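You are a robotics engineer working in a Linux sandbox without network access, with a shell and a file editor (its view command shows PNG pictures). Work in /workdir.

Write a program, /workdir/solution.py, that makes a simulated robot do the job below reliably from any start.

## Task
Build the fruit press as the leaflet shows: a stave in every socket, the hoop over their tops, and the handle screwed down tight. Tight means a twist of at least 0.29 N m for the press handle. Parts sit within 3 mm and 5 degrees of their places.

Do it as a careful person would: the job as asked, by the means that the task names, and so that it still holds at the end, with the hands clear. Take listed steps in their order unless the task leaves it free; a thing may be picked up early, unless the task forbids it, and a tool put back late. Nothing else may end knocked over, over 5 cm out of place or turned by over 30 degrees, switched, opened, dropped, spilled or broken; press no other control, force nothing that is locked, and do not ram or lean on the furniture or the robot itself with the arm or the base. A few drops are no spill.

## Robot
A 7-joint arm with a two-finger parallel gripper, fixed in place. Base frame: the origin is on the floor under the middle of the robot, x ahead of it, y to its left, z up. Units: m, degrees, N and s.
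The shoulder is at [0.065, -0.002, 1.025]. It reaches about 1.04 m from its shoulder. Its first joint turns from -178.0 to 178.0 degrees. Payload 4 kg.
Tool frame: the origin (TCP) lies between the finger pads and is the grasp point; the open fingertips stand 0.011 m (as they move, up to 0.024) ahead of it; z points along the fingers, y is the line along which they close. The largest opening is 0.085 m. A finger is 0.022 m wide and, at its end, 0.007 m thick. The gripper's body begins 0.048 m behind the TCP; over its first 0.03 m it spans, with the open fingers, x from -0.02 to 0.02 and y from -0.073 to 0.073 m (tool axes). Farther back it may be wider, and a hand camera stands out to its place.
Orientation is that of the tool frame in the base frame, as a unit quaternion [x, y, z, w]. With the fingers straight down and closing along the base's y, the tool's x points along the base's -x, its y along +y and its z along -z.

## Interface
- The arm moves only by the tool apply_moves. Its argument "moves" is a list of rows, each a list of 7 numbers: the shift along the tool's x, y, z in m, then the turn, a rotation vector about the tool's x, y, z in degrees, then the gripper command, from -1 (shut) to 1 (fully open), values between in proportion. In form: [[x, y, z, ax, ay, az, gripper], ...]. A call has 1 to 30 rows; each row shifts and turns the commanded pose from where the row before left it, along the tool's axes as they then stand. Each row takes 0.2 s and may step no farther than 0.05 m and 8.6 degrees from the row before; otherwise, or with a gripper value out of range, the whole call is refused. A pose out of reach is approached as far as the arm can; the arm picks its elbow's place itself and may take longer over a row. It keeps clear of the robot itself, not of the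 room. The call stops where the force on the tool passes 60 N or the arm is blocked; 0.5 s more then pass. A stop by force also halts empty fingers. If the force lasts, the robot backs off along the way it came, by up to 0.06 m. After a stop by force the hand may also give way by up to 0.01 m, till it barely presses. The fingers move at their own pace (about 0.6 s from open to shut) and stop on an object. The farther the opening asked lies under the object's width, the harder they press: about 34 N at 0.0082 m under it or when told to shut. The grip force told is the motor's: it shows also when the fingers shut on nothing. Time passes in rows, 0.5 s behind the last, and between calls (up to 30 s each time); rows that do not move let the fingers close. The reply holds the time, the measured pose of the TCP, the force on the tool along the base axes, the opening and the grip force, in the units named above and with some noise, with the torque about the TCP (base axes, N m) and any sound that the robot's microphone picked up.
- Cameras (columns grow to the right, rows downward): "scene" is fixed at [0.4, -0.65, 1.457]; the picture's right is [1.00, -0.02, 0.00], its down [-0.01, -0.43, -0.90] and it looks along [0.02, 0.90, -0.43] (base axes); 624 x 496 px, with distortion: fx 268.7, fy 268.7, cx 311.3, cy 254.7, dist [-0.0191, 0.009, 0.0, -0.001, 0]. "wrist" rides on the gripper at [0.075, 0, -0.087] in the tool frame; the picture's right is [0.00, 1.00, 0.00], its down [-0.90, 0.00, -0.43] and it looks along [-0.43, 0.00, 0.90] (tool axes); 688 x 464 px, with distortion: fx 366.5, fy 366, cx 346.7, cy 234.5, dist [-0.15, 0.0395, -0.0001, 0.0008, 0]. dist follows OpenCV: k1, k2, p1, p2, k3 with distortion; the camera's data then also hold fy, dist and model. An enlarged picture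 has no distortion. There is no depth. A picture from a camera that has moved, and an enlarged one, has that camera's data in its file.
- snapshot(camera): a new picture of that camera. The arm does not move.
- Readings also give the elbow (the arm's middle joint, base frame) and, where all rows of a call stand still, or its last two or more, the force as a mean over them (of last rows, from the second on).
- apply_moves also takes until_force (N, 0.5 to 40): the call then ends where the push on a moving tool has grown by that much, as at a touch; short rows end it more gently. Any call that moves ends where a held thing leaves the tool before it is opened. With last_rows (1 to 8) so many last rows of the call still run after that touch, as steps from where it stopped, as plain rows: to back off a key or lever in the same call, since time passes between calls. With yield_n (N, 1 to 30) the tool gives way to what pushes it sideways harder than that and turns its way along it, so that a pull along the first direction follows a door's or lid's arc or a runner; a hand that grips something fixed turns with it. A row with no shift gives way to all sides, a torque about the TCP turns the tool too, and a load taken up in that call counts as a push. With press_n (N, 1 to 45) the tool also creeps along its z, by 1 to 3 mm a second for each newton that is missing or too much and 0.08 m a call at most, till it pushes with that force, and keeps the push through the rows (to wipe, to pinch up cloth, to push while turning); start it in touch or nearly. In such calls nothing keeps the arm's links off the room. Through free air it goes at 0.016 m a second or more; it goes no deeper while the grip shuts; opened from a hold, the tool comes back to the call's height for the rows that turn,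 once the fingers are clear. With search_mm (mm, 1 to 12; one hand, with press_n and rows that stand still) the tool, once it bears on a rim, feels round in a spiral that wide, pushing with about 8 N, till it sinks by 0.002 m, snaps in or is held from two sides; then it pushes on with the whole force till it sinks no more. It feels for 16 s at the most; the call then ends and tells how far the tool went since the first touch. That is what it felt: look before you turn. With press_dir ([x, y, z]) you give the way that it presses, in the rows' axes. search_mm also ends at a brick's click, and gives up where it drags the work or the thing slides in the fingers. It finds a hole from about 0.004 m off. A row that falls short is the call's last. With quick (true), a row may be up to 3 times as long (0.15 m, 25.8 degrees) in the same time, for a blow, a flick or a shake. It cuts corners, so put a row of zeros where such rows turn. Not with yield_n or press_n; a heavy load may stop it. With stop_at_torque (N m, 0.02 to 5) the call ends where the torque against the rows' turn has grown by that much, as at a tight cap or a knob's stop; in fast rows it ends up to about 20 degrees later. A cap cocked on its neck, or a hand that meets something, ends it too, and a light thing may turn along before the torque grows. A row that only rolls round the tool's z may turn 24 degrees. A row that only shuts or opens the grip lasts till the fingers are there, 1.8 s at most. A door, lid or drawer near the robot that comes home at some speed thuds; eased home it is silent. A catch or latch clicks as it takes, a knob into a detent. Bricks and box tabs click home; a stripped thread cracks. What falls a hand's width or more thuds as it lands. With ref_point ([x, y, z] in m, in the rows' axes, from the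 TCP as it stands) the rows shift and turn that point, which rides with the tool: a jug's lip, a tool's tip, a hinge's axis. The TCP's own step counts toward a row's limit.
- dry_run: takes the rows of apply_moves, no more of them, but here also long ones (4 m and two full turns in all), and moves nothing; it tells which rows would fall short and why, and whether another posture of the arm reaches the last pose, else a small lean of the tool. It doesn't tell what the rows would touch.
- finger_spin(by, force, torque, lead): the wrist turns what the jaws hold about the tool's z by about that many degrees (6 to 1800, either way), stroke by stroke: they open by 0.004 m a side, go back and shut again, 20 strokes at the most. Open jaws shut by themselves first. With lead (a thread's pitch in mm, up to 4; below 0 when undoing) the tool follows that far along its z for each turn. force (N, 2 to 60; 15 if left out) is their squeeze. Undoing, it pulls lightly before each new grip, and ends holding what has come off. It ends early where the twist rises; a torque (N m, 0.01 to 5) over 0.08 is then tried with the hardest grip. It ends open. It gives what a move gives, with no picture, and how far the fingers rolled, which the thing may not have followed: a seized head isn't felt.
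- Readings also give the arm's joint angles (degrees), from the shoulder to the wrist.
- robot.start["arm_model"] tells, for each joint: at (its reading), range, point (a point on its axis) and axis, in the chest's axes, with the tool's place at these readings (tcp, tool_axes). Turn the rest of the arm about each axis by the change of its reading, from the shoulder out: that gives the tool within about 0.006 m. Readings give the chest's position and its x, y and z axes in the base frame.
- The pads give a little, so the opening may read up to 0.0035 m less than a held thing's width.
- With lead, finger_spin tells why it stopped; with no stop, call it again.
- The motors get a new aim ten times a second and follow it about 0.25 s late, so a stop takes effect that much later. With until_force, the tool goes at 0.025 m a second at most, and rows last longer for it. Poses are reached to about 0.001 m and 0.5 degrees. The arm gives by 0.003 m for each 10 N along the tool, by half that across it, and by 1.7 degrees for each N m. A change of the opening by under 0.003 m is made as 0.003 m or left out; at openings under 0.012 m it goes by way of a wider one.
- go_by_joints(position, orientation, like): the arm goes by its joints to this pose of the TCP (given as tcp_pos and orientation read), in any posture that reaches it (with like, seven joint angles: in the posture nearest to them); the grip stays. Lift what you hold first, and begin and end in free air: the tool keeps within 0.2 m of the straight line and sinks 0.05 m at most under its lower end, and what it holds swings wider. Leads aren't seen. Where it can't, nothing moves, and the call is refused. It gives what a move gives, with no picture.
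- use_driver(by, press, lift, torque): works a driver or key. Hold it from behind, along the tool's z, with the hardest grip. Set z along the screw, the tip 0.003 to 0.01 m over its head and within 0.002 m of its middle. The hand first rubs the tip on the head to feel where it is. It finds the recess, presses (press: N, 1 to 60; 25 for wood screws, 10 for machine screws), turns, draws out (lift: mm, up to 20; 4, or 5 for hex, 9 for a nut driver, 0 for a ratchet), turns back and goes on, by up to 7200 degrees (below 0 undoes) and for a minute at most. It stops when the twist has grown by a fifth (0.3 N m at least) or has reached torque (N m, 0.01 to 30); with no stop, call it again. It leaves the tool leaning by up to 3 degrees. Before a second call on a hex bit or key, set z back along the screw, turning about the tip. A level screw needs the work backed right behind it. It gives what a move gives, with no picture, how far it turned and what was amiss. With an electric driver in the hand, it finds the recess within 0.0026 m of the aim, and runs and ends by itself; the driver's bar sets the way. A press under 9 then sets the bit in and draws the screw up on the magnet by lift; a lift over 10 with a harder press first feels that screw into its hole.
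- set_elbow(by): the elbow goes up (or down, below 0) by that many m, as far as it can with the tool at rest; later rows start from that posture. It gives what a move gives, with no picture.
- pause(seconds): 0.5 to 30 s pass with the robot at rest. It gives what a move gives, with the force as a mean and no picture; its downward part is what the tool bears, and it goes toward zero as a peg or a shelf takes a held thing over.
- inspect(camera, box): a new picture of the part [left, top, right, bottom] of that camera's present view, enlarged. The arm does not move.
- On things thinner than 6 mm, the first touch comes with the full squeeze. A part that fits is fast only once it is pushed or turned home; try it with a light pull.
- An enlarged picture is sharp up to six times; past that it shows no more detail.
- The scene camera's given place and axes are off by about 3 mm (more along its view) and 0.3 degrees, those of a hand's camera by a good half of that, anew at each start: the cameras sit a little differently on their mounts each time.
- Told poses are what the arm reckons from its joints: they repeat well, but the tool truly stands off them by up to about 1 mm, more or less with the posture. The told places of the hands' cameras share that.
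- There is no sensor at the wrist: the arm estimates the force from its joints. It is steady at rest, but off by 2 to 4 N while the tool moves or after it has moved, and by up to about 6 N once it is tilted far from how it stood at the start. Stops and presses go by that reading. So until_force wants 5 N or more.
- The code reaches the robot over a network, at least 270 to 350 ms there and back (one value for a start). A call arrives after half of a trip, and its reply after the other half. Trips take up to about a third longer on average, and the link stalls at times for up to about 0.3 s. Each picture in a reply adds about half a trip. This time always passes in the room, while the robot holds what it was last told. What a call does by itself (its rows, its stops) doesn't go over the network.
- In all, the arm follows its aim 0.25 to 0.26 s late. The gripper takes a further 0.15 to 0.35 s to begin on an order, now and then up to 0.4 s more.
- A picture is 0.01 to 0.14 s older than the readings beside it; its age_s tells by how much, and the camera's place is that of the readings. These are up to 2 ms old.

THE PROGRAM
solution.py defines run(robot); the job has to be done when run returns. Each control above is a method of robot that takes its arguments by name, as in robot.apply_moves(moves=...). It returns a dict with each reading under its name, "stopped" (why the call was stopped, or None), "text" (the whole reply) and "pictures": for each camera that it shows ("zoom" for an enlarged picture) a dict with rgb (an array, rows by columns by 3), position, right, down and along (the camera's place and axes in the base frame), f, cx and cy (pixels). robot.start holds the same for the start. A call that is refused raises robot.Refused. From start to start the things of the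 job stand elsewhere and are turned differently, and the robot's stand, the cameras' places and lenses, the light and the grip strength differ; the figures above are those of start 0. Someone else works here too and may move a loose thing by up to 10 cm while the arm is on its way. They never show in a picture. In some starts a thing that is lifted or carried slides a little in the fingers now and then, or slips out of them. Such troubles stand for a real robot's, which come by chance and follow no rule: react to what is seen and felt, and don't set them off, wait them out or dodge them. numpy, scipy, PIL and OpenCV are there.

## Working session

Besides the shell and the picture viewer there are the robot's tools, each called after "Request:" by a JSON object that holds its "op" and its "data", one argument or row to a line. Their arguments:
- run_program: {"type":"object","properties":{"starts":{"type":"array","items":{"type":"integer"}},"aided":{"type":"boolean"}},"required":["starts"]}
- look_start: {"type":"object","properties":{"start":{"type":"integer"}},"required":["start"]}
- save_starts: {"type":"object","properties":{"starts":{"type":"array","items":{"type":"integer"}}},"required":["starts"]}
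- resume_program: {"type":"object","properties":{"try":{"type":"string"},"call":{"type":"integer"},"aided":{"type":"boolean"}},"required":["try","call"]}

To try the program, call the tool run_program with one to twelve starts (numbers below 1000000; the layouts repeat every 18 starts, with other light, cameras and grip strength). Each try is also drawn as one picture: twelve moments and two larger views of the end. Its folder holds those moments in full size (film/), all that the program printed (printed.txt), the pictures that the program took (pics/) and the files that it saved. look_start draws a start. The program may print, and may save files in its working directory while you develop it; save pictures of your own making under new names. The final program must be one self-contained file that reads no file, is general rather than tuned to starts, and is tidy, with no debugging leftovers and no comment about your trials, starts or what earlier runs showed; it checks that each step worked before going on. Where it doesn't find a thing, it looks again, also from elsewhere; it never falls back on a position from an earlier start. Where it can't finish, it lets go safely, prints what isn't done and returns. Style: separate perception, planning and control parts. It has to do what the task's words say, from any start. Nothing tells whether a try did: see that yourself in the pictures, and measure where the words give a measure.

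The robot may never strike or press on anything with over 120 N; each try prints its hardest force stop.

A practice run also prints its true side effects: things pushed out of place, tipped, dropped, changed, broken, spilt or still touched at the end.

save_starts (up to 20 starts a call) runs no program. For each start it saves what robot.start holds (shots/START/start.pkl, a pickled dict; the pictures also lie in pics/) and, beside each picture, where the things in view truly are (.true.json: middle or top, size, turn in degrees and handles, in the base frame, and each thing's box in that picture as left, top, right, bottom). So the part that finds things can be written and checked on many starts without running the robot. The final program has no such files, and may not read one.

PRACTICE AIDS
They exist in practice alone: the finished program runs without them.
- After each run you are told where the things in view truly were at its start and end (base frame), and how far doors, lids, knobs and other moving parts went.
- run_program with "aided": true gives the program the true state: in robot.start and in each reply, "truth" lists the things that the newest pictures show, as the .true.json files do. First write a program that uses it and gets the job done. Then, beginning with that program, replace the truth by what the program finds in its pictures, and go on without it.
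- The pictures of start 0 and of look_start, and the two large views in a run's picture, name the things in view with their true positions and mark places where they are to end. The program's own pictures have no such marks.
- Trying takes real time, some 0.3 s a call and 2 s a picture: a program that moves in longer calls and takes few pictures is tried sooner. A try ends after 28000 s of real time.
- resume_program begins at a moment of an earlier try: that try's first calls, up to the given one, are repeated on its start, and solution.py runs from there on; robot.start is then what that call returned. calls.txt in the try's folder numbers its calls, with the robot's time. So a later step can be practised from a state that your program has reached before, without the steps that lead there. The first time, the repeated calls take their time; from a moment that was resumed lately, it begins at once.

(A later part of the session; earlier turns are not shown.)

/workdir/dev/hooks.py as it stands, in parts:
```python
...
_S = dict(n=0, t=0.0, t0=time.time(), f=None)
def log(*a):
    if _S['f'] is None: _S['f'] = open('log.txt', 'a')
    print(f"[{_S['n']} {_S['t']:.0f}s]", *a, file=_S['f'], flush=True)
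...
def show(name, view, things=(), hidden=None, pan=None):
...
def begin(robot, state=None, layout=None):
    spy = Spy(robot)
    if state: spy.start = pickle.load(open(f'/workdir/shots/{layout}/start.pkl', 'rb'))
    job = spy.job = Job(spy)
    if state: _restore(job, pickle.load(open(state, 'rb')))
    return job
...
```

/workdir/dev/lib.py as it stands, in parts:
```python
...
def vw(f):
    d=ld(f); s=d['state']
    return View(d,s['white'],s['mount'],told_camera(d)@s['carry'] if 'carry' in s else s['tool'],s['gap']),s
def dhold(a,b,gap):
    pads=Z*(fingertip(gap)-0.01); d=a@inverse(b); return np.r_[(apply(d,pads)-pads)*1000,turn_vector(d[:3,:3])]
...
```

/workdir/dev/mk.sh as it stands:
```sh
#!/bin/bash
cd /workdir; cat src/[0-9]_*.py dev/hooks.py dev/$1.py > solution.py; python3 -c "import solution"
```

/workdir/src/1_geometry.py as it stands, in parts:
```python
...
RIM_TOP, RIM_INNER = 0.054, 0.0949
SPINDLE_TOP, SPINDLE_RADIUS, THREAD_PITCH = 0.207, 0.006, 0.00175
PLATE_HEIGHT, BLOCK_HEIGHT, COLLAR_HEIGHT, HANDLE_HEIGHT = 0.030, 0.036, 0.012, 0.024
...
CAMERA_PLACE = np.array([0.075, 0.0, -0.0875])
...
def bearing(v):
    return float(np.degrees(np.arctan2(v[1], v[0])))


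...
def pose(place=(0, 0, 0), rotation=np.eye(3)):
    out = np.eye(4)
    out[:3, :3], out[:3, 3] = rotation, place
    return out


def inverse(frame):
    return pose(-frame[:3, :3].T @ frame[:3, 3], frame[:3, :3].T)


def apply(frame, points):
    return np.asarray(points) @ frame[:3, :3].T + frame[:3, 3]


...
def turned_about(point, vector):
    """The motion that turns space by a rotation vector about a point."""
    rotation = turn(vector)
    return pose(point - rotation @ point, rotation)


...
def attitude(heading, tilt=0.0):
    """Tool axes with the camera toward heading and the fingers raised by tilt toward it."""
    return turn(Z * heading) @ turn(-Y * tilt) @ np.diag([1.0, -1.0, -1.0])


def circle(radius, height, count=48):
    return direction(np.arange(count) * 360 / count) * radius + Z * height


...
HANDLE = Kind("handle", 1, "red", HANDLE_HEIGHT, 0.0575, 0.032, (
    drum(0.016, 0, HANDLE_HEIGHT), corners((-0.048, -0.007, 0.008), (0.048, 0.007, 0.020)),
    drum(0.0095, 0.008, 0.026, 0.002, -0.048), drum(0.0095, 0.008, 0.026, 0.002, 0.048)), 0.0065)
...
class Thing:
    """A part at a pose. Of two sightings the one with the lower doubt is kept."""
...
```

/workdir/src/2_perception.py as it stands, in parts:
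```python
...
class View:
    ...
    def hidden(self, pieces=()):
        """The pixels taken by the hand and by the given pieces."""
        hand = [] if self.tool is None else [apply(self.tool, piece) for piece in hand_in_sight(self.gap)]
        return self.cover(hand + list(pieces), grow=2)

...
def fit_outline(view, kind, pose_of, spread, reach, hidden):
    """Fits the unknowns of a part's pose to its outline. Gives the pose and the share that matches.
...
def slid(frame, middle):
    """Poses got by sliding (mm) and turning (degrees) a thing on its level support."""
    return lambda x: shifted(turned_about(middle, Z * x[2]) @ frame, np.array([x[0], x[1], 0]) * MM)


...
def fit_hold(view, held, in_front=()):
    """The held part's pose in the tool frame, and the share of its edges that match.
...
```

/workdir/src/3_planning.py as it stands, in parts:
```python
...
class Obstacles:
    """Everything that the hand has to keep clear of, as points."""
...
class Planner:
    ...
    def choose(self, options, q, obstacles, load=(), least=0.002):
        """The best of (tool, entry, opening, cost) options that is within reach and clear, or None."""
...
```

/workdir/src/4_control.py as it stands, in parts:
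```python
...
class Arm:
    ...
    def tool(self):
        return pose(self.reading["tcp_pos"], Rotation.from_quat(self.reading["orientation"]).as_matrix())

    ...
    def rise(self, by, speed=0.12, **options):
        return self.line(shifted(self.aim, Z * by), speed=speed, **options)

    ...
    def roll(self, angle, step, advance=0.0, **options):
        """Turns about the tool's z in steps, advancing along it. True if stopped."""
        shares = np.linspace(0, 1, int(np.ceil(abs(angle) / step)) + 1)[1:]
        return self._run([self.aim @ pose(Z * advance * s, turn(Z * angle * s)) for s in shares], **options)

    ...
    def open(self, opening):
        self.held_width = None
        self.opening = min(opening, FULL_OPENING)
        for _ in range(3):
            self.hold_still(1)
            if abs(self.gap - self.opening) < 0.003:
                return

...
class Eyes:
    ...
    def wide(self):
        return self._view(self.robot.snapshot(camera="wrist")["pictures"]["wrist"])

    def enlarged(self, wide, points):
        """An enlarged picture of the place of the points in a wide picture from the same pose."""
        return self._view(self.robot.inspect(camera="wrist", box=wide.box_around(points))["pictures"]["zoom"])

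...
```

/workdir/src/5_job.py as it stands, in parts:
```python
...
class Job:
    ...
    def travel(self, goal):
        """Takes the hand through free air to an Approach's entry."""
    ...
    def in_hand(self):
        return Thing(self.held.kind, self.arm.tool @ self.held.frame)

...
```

View /workdir/pics/m.png

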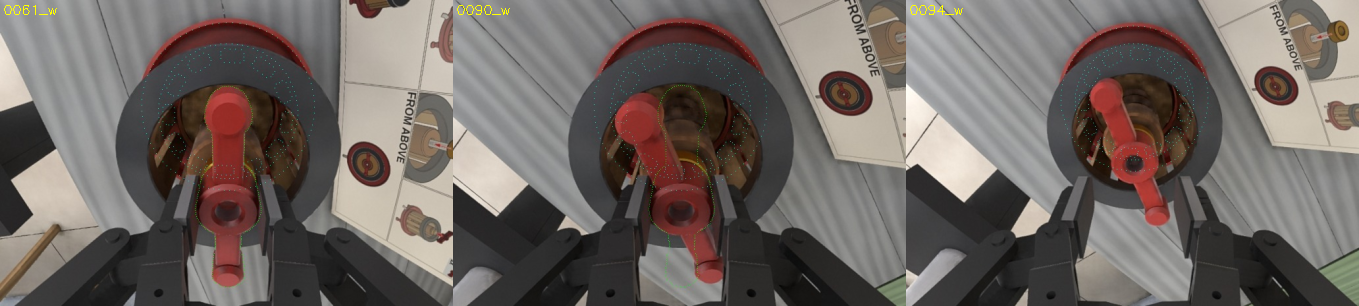

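```bash
cd /workdir && cat > dev/t.py <<'EOF'
exec(open('/workdir/dev/lib.py').read())
for f in ('014_start4/0043','014_start4/0053','015_start4/0061'):
    v,s=vw(f'runs/{f}.pkl'); hf=s['held'][0][1]; f2,sh=fit_hold(v,Thing(HANDLE,hf))
    print(f,dhold(f2,hf,s['gap']),round(sh,2),(inverse(s['pan'])@v.tool@f2)[:3,3]*1000)
EOF
python3 dev/t.py; ls runs/015_start4/film; python3 - <<'EOF'
import cv2
im=cv2.imread('/workdir/runs/015_start4/film.png'); print(im.shape)
EOF
python3 - <<'EOF'
p='/workdir/src/1_geometry.py'; s=open(p).read()
s=s.replace("SPINDLE_TOP, SPINDLE_RADIUS, THREAD_PITCH = 0.207, 0.006, 0.00175","SPINDLE_TOP, SPINDLE_RADIUS, THREAD_PITCH, THREAD_LENGTH = 0.207, 0.006, 0.002, 0.008")
open(p,'w').write(s)
EOF
cat > dev/x2.py <<'EOF'
def run(robot):
    job=begin(robot,'/workdir/runs/015_start4/state_seated.pkl',4)
    arm=job.arm
    def rep(n):
        v=job.eyes.wide(); base=job.in_hand().frame
        f,sh=max((fit_outline(v,HANDLE,slid(turned_about(base[:3,3],Z*a)@base,base[:3,3]),(2,2,10),0.003,v.hidden()) for a in range(0,60,6)),key=lambda p:p[1])
        log(n,'hand',round(bearing(base[:3,0]),1),'handle',round(bearing(f[:3,0]),1),round(sh,2),arm.force,arm.reading['moment'],arm.gap)
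    rep('start')
    for t in (0.2,0.3,0.4,0.5,0.6,0.6,0.8,1.0):
        st=arm.roll(58,2,stop_at_torque=t); rep(f'{t} {st}')
    arm.open(0.044); arm.rise(0.05); job.held=None
    job.world.built.append(Thing(HANDLE,pose(Z*0.19)))
    c=apply(job.world.pan,Z*0.19); h=bearing(c)+60; ax=attitude(h,88+20); cam=c-attitude(h,88)[:,2]*0.25; tool=pose(cam-ax@CAMERA_PLACE,ax)
    opts=[]
    for h in range(-90,91,15):
        ax=attitude(h,82+10); cam=c-attitude(h,82)[:,2]*0.22; tool=pose(cam-ax@CAMERA_PLACE,ax); opts.append((tool,tool,0.044,0))
    job.travel(job.planner.choose(opts,arm.q,Obstacles(job.world),least=0.02))
    v=job.eyes.wide(); show('low',job.eyes.enlarged(v,apply(job.world.pan,np.vstack([circle(0.06,0.15),circle(0.06,0.22)]))))
    print('real',time.time()-_S['t0'])
EOF
dev/mk.sh x2
```

```text
014_start4/0043 [ 0.51 -0.36 -1.    0.04  0.17  0.06] 0.87 [  0.31   1.59 228.08]
014_start4/0053 [ 0.08 -0.02 -0.32  0.07 -0.24 -0.24] 0.87 [  0.24  -0.52 197.42]
015_start4/0061 [-0.84 -0.31  0.1  -0.02  0.36  0.05] 0.9 [  0.5    0.49 191.47]
00_955s.png
01_955s.png
02_1007s.png
03_1007s.png
04_1060s.png
05_1060s.png
06_1116s.png
07_1116s.png
08_1177s.png
09_1177s.png
10_1228s.png
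11_1228s.png
(1000, 1280, 3)
```

Request:
{"op": "resume_program", "data": {
  "try": "015_start4",
  "call": 565,
  "aided": true
}}

```text
start 4: the program ran to its end; ended at 1220 s after 24 calls; force stops 0; side effects: none; picture: runs/016_start4/film.png
truly, at the start (base frame, m): fruit press pan middle [0.614, 0.024, 0.843], turned -90.0 degrees; pressing plate middle [0.637, -0.193, 0.755], turned -103.0 degrees; pressing block middle [0.464, -0.169, 0.758], turned -100.0 degrees; pressing block middle [0.539, -0.347, 0.758], turned 173.0 degrees; pressing block middle [0.625, -0.352, 0.758], turned 137.0 degrees; thrust collar middle [0.456, -0.252, 0.746], turned -62.0 degrees; oak stave middle [0.486, 0.178, 0.746], turned -90.0 degrees; oak stave middle [0.455, 0.232, 0.746], turned -95.0 degrees; oak stave middle [0.473, 0.282, 0.746], turned -93.0 degrees; oak stave middle [0.458, 0.339, 0.746], turned -94.0 degrees; oak stave middle [0.449, 0.398, 0.746], turned -91.0 degrees; oak stave middle [0.535, 0.508, 0.746], turned -71.0 degrees; oak stave middle [0.671, 0.163, 0.746], turned -98.0 degrees; oak stave middle [0.662, 0.239, 0.746], turned -95.0 degrees; oak stave middle [0.628, 0.294, 0.746], turned -94.0 degrees; oak stave middle [0.617, 0.347, 0.746], turned -93.0 degrees
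truly, at the end (base frame, m): fruit press pan middle [0.614, 0.024, 0.843], turned -90.0 degrees; pressing plate middle [0.626, 0.025, 0.795], turned -74.0 degrees; pressing block middle [0.626, 0.025, 0.828], turned -37.0 degrees; pressing block middle [0.625, 0.025, 0.9], turned -160.0 degrees; pressing block middle [0.626, 0.024, 0.864], turned 153.0 degrees; thrust collar middle [0.626, 0.025, 0.924], turned -27.0 degrees; oak stave middle [0.643, 0.086, 0.842], turned 165.0 degrees; oak stave middle [0.671, -0.021, 0.842], turned -135.0 degrees; oak stave middle [0.688, 0.007, 0.842], turned -105.0 degrees; oak stave middle [0.688, 0.041, 0.842], turned 105.0 degrees; oak stave middle [0.609, -0.037, 0.842], turned -15.0 degrees; oak stave middle [0.581, 0.07, 0.842], turned 45.0 degrees; oak stave middle [0.61, 0.086, 0.842], turned 15.0 degrees; oak stave middle [0.642, -0.038, 0.842], turned 15.0 degrees; oak stave middle [0.672, 0.07, 0.842], turned 135.0 degrees; oak stave middle [0.564, 0.041, 0.842], turned 75.0 degrees
real 466.2441544532776
```

```bash
cd /workdir; cat runs/016_start4/log.txt; ls runs/016_start4; cat runs/016_start4/printed.txt | tail -30; nproc; free -g
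```

```text
[1 0s] start hand 78.5 handle 78.3 0.96 [-0.58 -1.33  2.28] [0.26, 0.22, -0.1] 0.0304
[2 1184s]    ! apply_moves stopped in row 2: the torque grew by the amount asked; the commanded pose is now the measured one
[3 1184s] 0.2 True hand 77.6 handle 77.6 0.95 [-0.7 -1.2  2.5] [0.2, -0.08, -0.2] 0.0304
[4 1186s]    ! apply_moves stopped in row 3: the torque grew by the amount asked; the commanded pose is now the measured one
[5 1186s] 0.3 True hand 76.7 handle 76.8 0.94 [-0.6 -1.3  1.7] [0.27, -0.04, -0.22] 0.0304
[6 1188s]    ! apply_moves stopped in row 3: the torque grew by the amount asked; the commanded pose is now the measured one
[7 1188s] 0.4 True hand 75.2 handle 75.4 0.98 [ 0.1 -0.8  1.4] [0.13, -0.11, -0.15] 0.0304
[8 1190s]    ! apply_moves stopped in row 3: the torque grew by the amount asked; the commanded pose is now the measured one
[9 1190s] 0.5 True hand 73.7 handle 74.0 0.96 [ 0.5 -0.7  0.7] [0.19, 0.05, -0.03] 0.0304
[10 1197s]    ! apply_moves stopped in row 21: the torque grew by the amount asked; the commanded pose is now the measured one
[11 1197s] 0.6 True hand 36.8 handle 69.9 0.93 [ 0.5 -0.9  0.7] [-0.15, 0.11, 0.38] 0.0312
[12 1199s]    ! apply_moves stopped in row 3: the torque grew by the amount asked; the commanded pose is now the measured one
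[13 1199s] 0.6 True hand 33.8 handle 66.8 0.89 [-0.3  0.   0.1] [-0.13, 0.07, -0.02] 0.0308
[14 1201s]    ! apply_moves stopped in row 3: the torque grew by the amount asked; the commanded pose is now the measured one
[15 1201s] 0.8 True hand 32.2 handle 65.3 0.9 [-0.2  0.3  0. ] [0.05, 0.08, -0.18] 0.0308
[16 1203s]    ! apply_moves stopped in row 4: the torque grew by the amount asked; the commanded pose is now the measured one
[17 1203s] 1.0 True hand 29.3 handle 62.5 0.88 [-0.1  0.1 -0.2] [0.04, 0.18, -0.02] 0.0308
0001.pkl
0003.pkl
0005.pkl
0007.pkl
0009.pkl
0011.pkl
0013.pkl
0015.pkl
0017.pkl
0023.pkl
0024.pkl
0024_low.jpg
calls.txt
d
film
film.png
log.txt
pics
printed.txt
solution.py
trace.txt
real 466.2441544532776
2
               total        used        free      shared  buff/cache   available
Mem:               3           0           3           0           0           3
Swap:              0           0           0
```

```bash
cd /workdir; cat src/1_geometry.py
```

```text
"""Builds the fruit press in the leaflet's order: plate, blocks, staves, hoop, collar, handle.

The file has five parts: geometry (the kit's and the hand's shapes), perception, planning,
control, and the job itself. Lengths are in m, angles in degrees, poses are 4 x 4 matrices.
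"""
import itertools
from dataclasses import dataclass
from functools import lru_cache

import cv2
import numpy as np
from scipy.ndimage import gaussian_filter1d, map_coordinates
from scipy.spatial.transform import Rotation

# =====================================================================================
# Geometry
# =====================================================================================

MM = 0.001
X, Y, Z = np.eye(3)

STAVE_WIDTH, STAVE_THICK, STAVE_LENGTH = 0.022, 0.012, 0.125
SOCKETS, SOCKET_CIRCLE, SOCKET_WIDTH, SOCKET_THICK = 12, 0.064, 0.0227, 0.0127
PAN_FLOOR, PAN_RADIUS = 0.040, 0.099
RING_TOP, RING_RADIUS = 0.058, 0.0753
RIM_TOP, RIM_INNER = 0.054, 0.0949
SPINDLE_TOP, SPINDLE_RADIUS, THREAD_PITCH, THREAD_LENGTH = 0.207, 0.006, 0.002, 0.008
PLATE_HEIGHT, BLOCK_HEIGHT, COLLAR_HEIGHT, HANDLE_HEIGHT = 0.030, 0.036, 0.012, 0.024
HOOP_OUTER, HOOP_INNER, HOOP_HEIGHT, HOOP_LIP = 0.075, 0.052, 0.020, 0.0075
HOOP_SEAT = PAN_FLOOR + STAVE_LENGTH - 0.016
PLATE_HUB_RADIUS = 0.020
PAD_HALF_WIDTH = 0.011
FULL_OPENING = 0.085
CAMERA_PLACE = np.array([0.075, 0.0, -0.0875])


def unit(v):
    v = np.asarray(v, float)
    return v / np.maximum(np.linalg.norm(v, axis=-1, keepdims=True), 1e-12)


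def wrap(angle, period=360.0):
    return (angle + period / 2) % period - period / 2


def bearing(v):
    return float(np.degrees(np.arctan2(v[1], v[0])))


def direction(angle):
    a = np.radians(angle)
    return np.stack([np.cos(a), np.sin(a), np.zeros_like(a)], -1)


def turn(vector):
    """Rotation matrix of a rotation vector in degrees."""
    return cv2.Rodrigues(np.radians(np.asarray(vector, float)))[0]


def turn_vector(rotation):
    return Rotation.from_matrix(rotation).as_rotvec(degrees=True)


def pose(place=(0, 0, 0), rotation=np.eye(3)):
    out = np.eye(4)
    out[:3, :3], out[:3, 3] = rotation, place
    return out


def inverse(frame):
    return pose(-frame[:3, :3].T @ frame[:3, 3], frame[:3, :3].T)


def apply(frame, points):
    return np.asarray(points) @ frame[:3, :3].T + frame[:3, 3]


def shifted(frame, by):
    return pose(frame[:3, 3] + by, frame[:3, :3])


def turned_about(point, vector):
    """The motion that turns space by a rotation vector about a point."""
    rotation = turn(vector)
    return pose(point - rotation @ point, rotation)


def rigid(frame):
    """The nearest pose with square axes."""
    u, _, vt = np.linalg.svd(frame[:3, :3])
    return pose(frame[:3, 3], u @ vt)


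def between(a, b, count):
    """Evenly spaced poses from a (left out) to b."""
    shift, spin = b[:3, 3] - a[:3, 3], turn_vector(a[:3, :3].T @ b[:3, :3])
    return [pose(a[:3, 3] + shift * s, a[:3, :3] @ turn(spin * s)) for s in np.linspace(0, 1, count + 1)[1:]]


def difference(a, b):
    """How far two poses differ; a degree counts about as a millimetre."""
    return float(np.linalg.norm((a - b)[:3] * [0.04, 0.04, 0.04, 1]))


def apart(a, b):
    """Level distance between two poses."""
    return float(np.linalg.norm(a[:2, 3] - b[:2, 3]))


def lean(frame):
    """Angle between a pose's z and the vertical."""
    return float(np.degrees(np.arccos(np.clip(frame[2, 2], -1, 1))))


def attitude(heading, tilt=0.0):
    """Tool axes with the camera toward heading and the fingers raised by tilt toward it."""
    return turn(Z * heading) @ turn(-Y * tilt) @ np.diag([1.0, -1.0, -1.0])


def circle(radius, height, count=48):
    return direction(np.arange(count) * 360 / count) * radius + Z * height


def drum(radius, low, high, bevel=0.001, at=0.0):
    rings = [(radius - bevel, low), (radius, low + bevel), (radius, high - bevel), (radius - bevel, high)]
    return np.vstack([circle(r, z) for r, z in rings]) + X * at


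def corners(low, high):
    return np.array(list(itertools.product(*zip(low, high))), float)


@dataclass(frozen=True, eq=False)
class Kind:
    """A kind of part, made of convex pieces. Its origin is the middle of its foot; built in, its z points up."""
    name: str
    count: int
    colour: str
    height: float
    radius: float
    grip_width: float
    pieces: tuple
    bore: float = 0.0

    @property
    def middle(self):
        return Z * self.height / 2


STAVE = Kind("stave", SOCKETS, "wood", STAVE_LENGTH, 0.0125, STAVE_WIDTH, (np.vstack([
    corners((-0.011, -0.006, 0.003), (0.011, 0.006, STAVE_LENGTH - 0.003)),
    corners((-0.0095, -0.0045, 0.0), (0.0095, 0.0045, STAVE_LENGTH))]),))
PLATE = Kind("plate", 1, "wood", PLATE_HEIGHT, 0.051, 0.040, (drum(0.051, 0, 0.014),), 0.0068)
BLOCK = Kind("block", 3, "wood", BLOCK_HEIGHT, 0.025, 0.050, (drum(0.025, 0, BLOCK_HEIGHT, 0.002),), 0.0068)
COLLAR = Kind("collar", 1, "wood", COLLAR_HEIGHT, 0.016, 0.032, (drum(0.016, 0, COLLAR_HEIGHT),), 0.0067)
HOOP = Kind("hoop", 1, "dark", HOOP_HEIGHT, HOOP_OUTER, HOOP_OUTER - HOOP_INNER,
            (drum(HOOP_OUTER, 0, HOOP_HEIGHT, 0.0005),), HOOP_INNER)
HANDLE = Kind("handle", 1, "red", HANDLE_HEIGHT, 0.0575, 0.032, (
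    drum(0.016, 0, HANDLE_HEIGHT), corners((-0.048, -0.007, 0.008), (0.048, 0.007, 0.020)),
    drum(0.0095, 0.008, 0.026, 0.002, -0.048), drum(0.0095, 0.008, 0.026, 0.002, 0.048)), 0.0065)
KINDS = (PLATE, BLOCK, STAVE, HOOP, COLLAR, HANDLE)
HOOP_SECTORS = tuple(np.array([direction(a + b) * r + Z * z for b in (0, 15) for r, z in (
    (HOOP_INNER, HOOP_LIP), (HOOP_INNER, HOOP_HEIGHT), (HOOP_OUTER, 0), (HOOP_OUTER, HOOP_HEIGHT))])
    for a in range(0, 360, 15))
PAN_PIECES = (drum(PAN_RADIUS, 0.0, RING_TOP), drum(SPINDLE_RADIUS, PAN_FLOOR, SPINDLE_TOP))


def socket_pose(index):
    """Where a stave stands, in the pan's frame; the pan's x points away from its spout."""
    angle = (index + 0.5) * 360 / SOCKETS
    return pose(direction(angle) * SOCKET_CIRCLE + Z * PAN_FLOOR, turn(Z * (angle + 90)))


def fingertip(gap):
    """How far the fingertips stand ahead of the TCP; they swing on links as they close."""
    return float(np.sqrt(0.05715 ** 2 - (gap / 2 - 0.005) ** 2) - 0.0326)


@dataclass(frozen=True, eq=False)
class Solid:
    """A box, or a cylinder about its z, and the extra room that it is to be given."""
    frame: np.ndarray
    half: np.ndarray
    round: bool = False
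    margin: float = 0.0

    @staticmethod
    def between(low, high, **more):
        low, high = np.array(low) * MM, np.array(high) * MM
        return Solid(pose((low + high) / 2), abs(high - low) / 2, **more)

    def vertices(self):
        if self.round:
            return apply(self.frame, np.vstack([circle(self.half[0], s * self.half[2], 16) for s in (-1, 1)]))
        return apply(self.frame, corners(-self.half, self.half))

    def distance(self, points):
        local = abs((points - self.frame[:3, 3]) @ self.frame[:3, :3])
        if self.round:
            out = np.stack([np.hypot(local[:, 0], local[:, 1]), local[:, 2]], -1) - self.half[1:]
        else:
            out = local - self.half
        return np.linalg.norm(np.maximum(out, 0), axis=-1) + np.minimum(out.max(-1), 0) - self.margin


@lru_cache(maxsize=None)
def _hand_solids(gap_mm):
    g, tip = gap_mm / 2, fingertip(gap_mm * MM) / MM
    solids = []
    for s in (-1, 1):
        solids += [Solid.between((-11, s * g, tip - 6), (11, s * (g + 7), tip)),
                   Solid.between((-11, s * g, tip - 38), (11, s * (g + 12), tip - 6)),
                   Solid.between((-14, s * g, tip - 50), (14, s * (g + 26), tip - 34)),
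                   Solid.between((-19, s * g / 2, tip - 66), (19, s * min(g + 42, 73), tip - 48))]
    span = 58 + 0.36 * g
    return tuple(solids + [
        Solid.between((-20, -span, -94), (20, span, -42)),
        Solid.between((-39, -39, -130), (39, 39, -92), round=True, margin=0.003),
        Solid.between((-47, -47, -310), (47, 47, -130), round=True, margin=0.005),
        Solid(pose((0.0715, 0, -0.090), turn(-Y * 25.5)), np.array([0.0105, 0.022, 0.0115]), margin=0.005),
        Solid.between((30, -9, -116), (62, 9, -92), margin=0.003),
        Solid.between((-51, -18, -109), (-28, 18, -75), margin=0.004),
        Solid.between((30, -48, -153), (72, 48, -124), margin=0.005)])


def hand_solids(gap):
    """The gripper, its cameras and the wrist, in the tool frame."""
    return _hand_solids(int(round(gap / MM)))


def hand_in_sight(gap):
    """The convex pieces of the gripper that its own camera sees, in the tool frame."""
    g, tip = gap / 2 / MM, fingertip(gap) / MM
    finger = [corners((-11, g, tip - 38), (11, g + 7.5, tip)),
              np.vstack([corners((-8, g + 6, tip - 10), (8, g + 10, tip - 8)),
                         corners((-8, g + 6, tip - 38), (8, g + 15, tip - 26))]),
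              np.vstack([corners((-14, g + 3, tip - 46), (17, g + 15, tip - 38)),
                         corners((-14, 12, -70), (19.5, 20, -60))]),
              np.vstack([corners((-12, g + 10, tip - 52), (12, g + 31, tip - 42)),
                         corners((-12, 40, -75), (12, 56 + 0.4 * g, -65))])]
    return [corners((-17, -40, -70), (17, 40, -51)) * MM] + [p * [1, s, 1] * MM for p in finger for s in (-1, 1)]


def part_solids(kind, frame):
    """A part's pieces as solids, with the part at the given pose."""
    solids = []
    for piece in kind.pieces:
        low, high = piece.min(0), piece.max(0)
        solids.append(Solid(frame @ pose((low + high) / 2), (high - low) / 2, round=len(piece) > 16))
    return tuple(solids)


@dataclass(eq=False)
class Thing:
    """A part at a pose. Of two sightings the one with the lower doubt is kept."""
    kind: Kind
    frame: np.ndarray
    doubt: float = 0.0

    @property
    def middle(self):
        return apply(self.frame, self.kind.middle)

    def pieces(self):
        """Convex pieces that together fill the part."""
        return [apply(self.frame, piece) for piece in (HOOP_SECTORS if self.kind is HOOP else self.kind.pieces)]
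```

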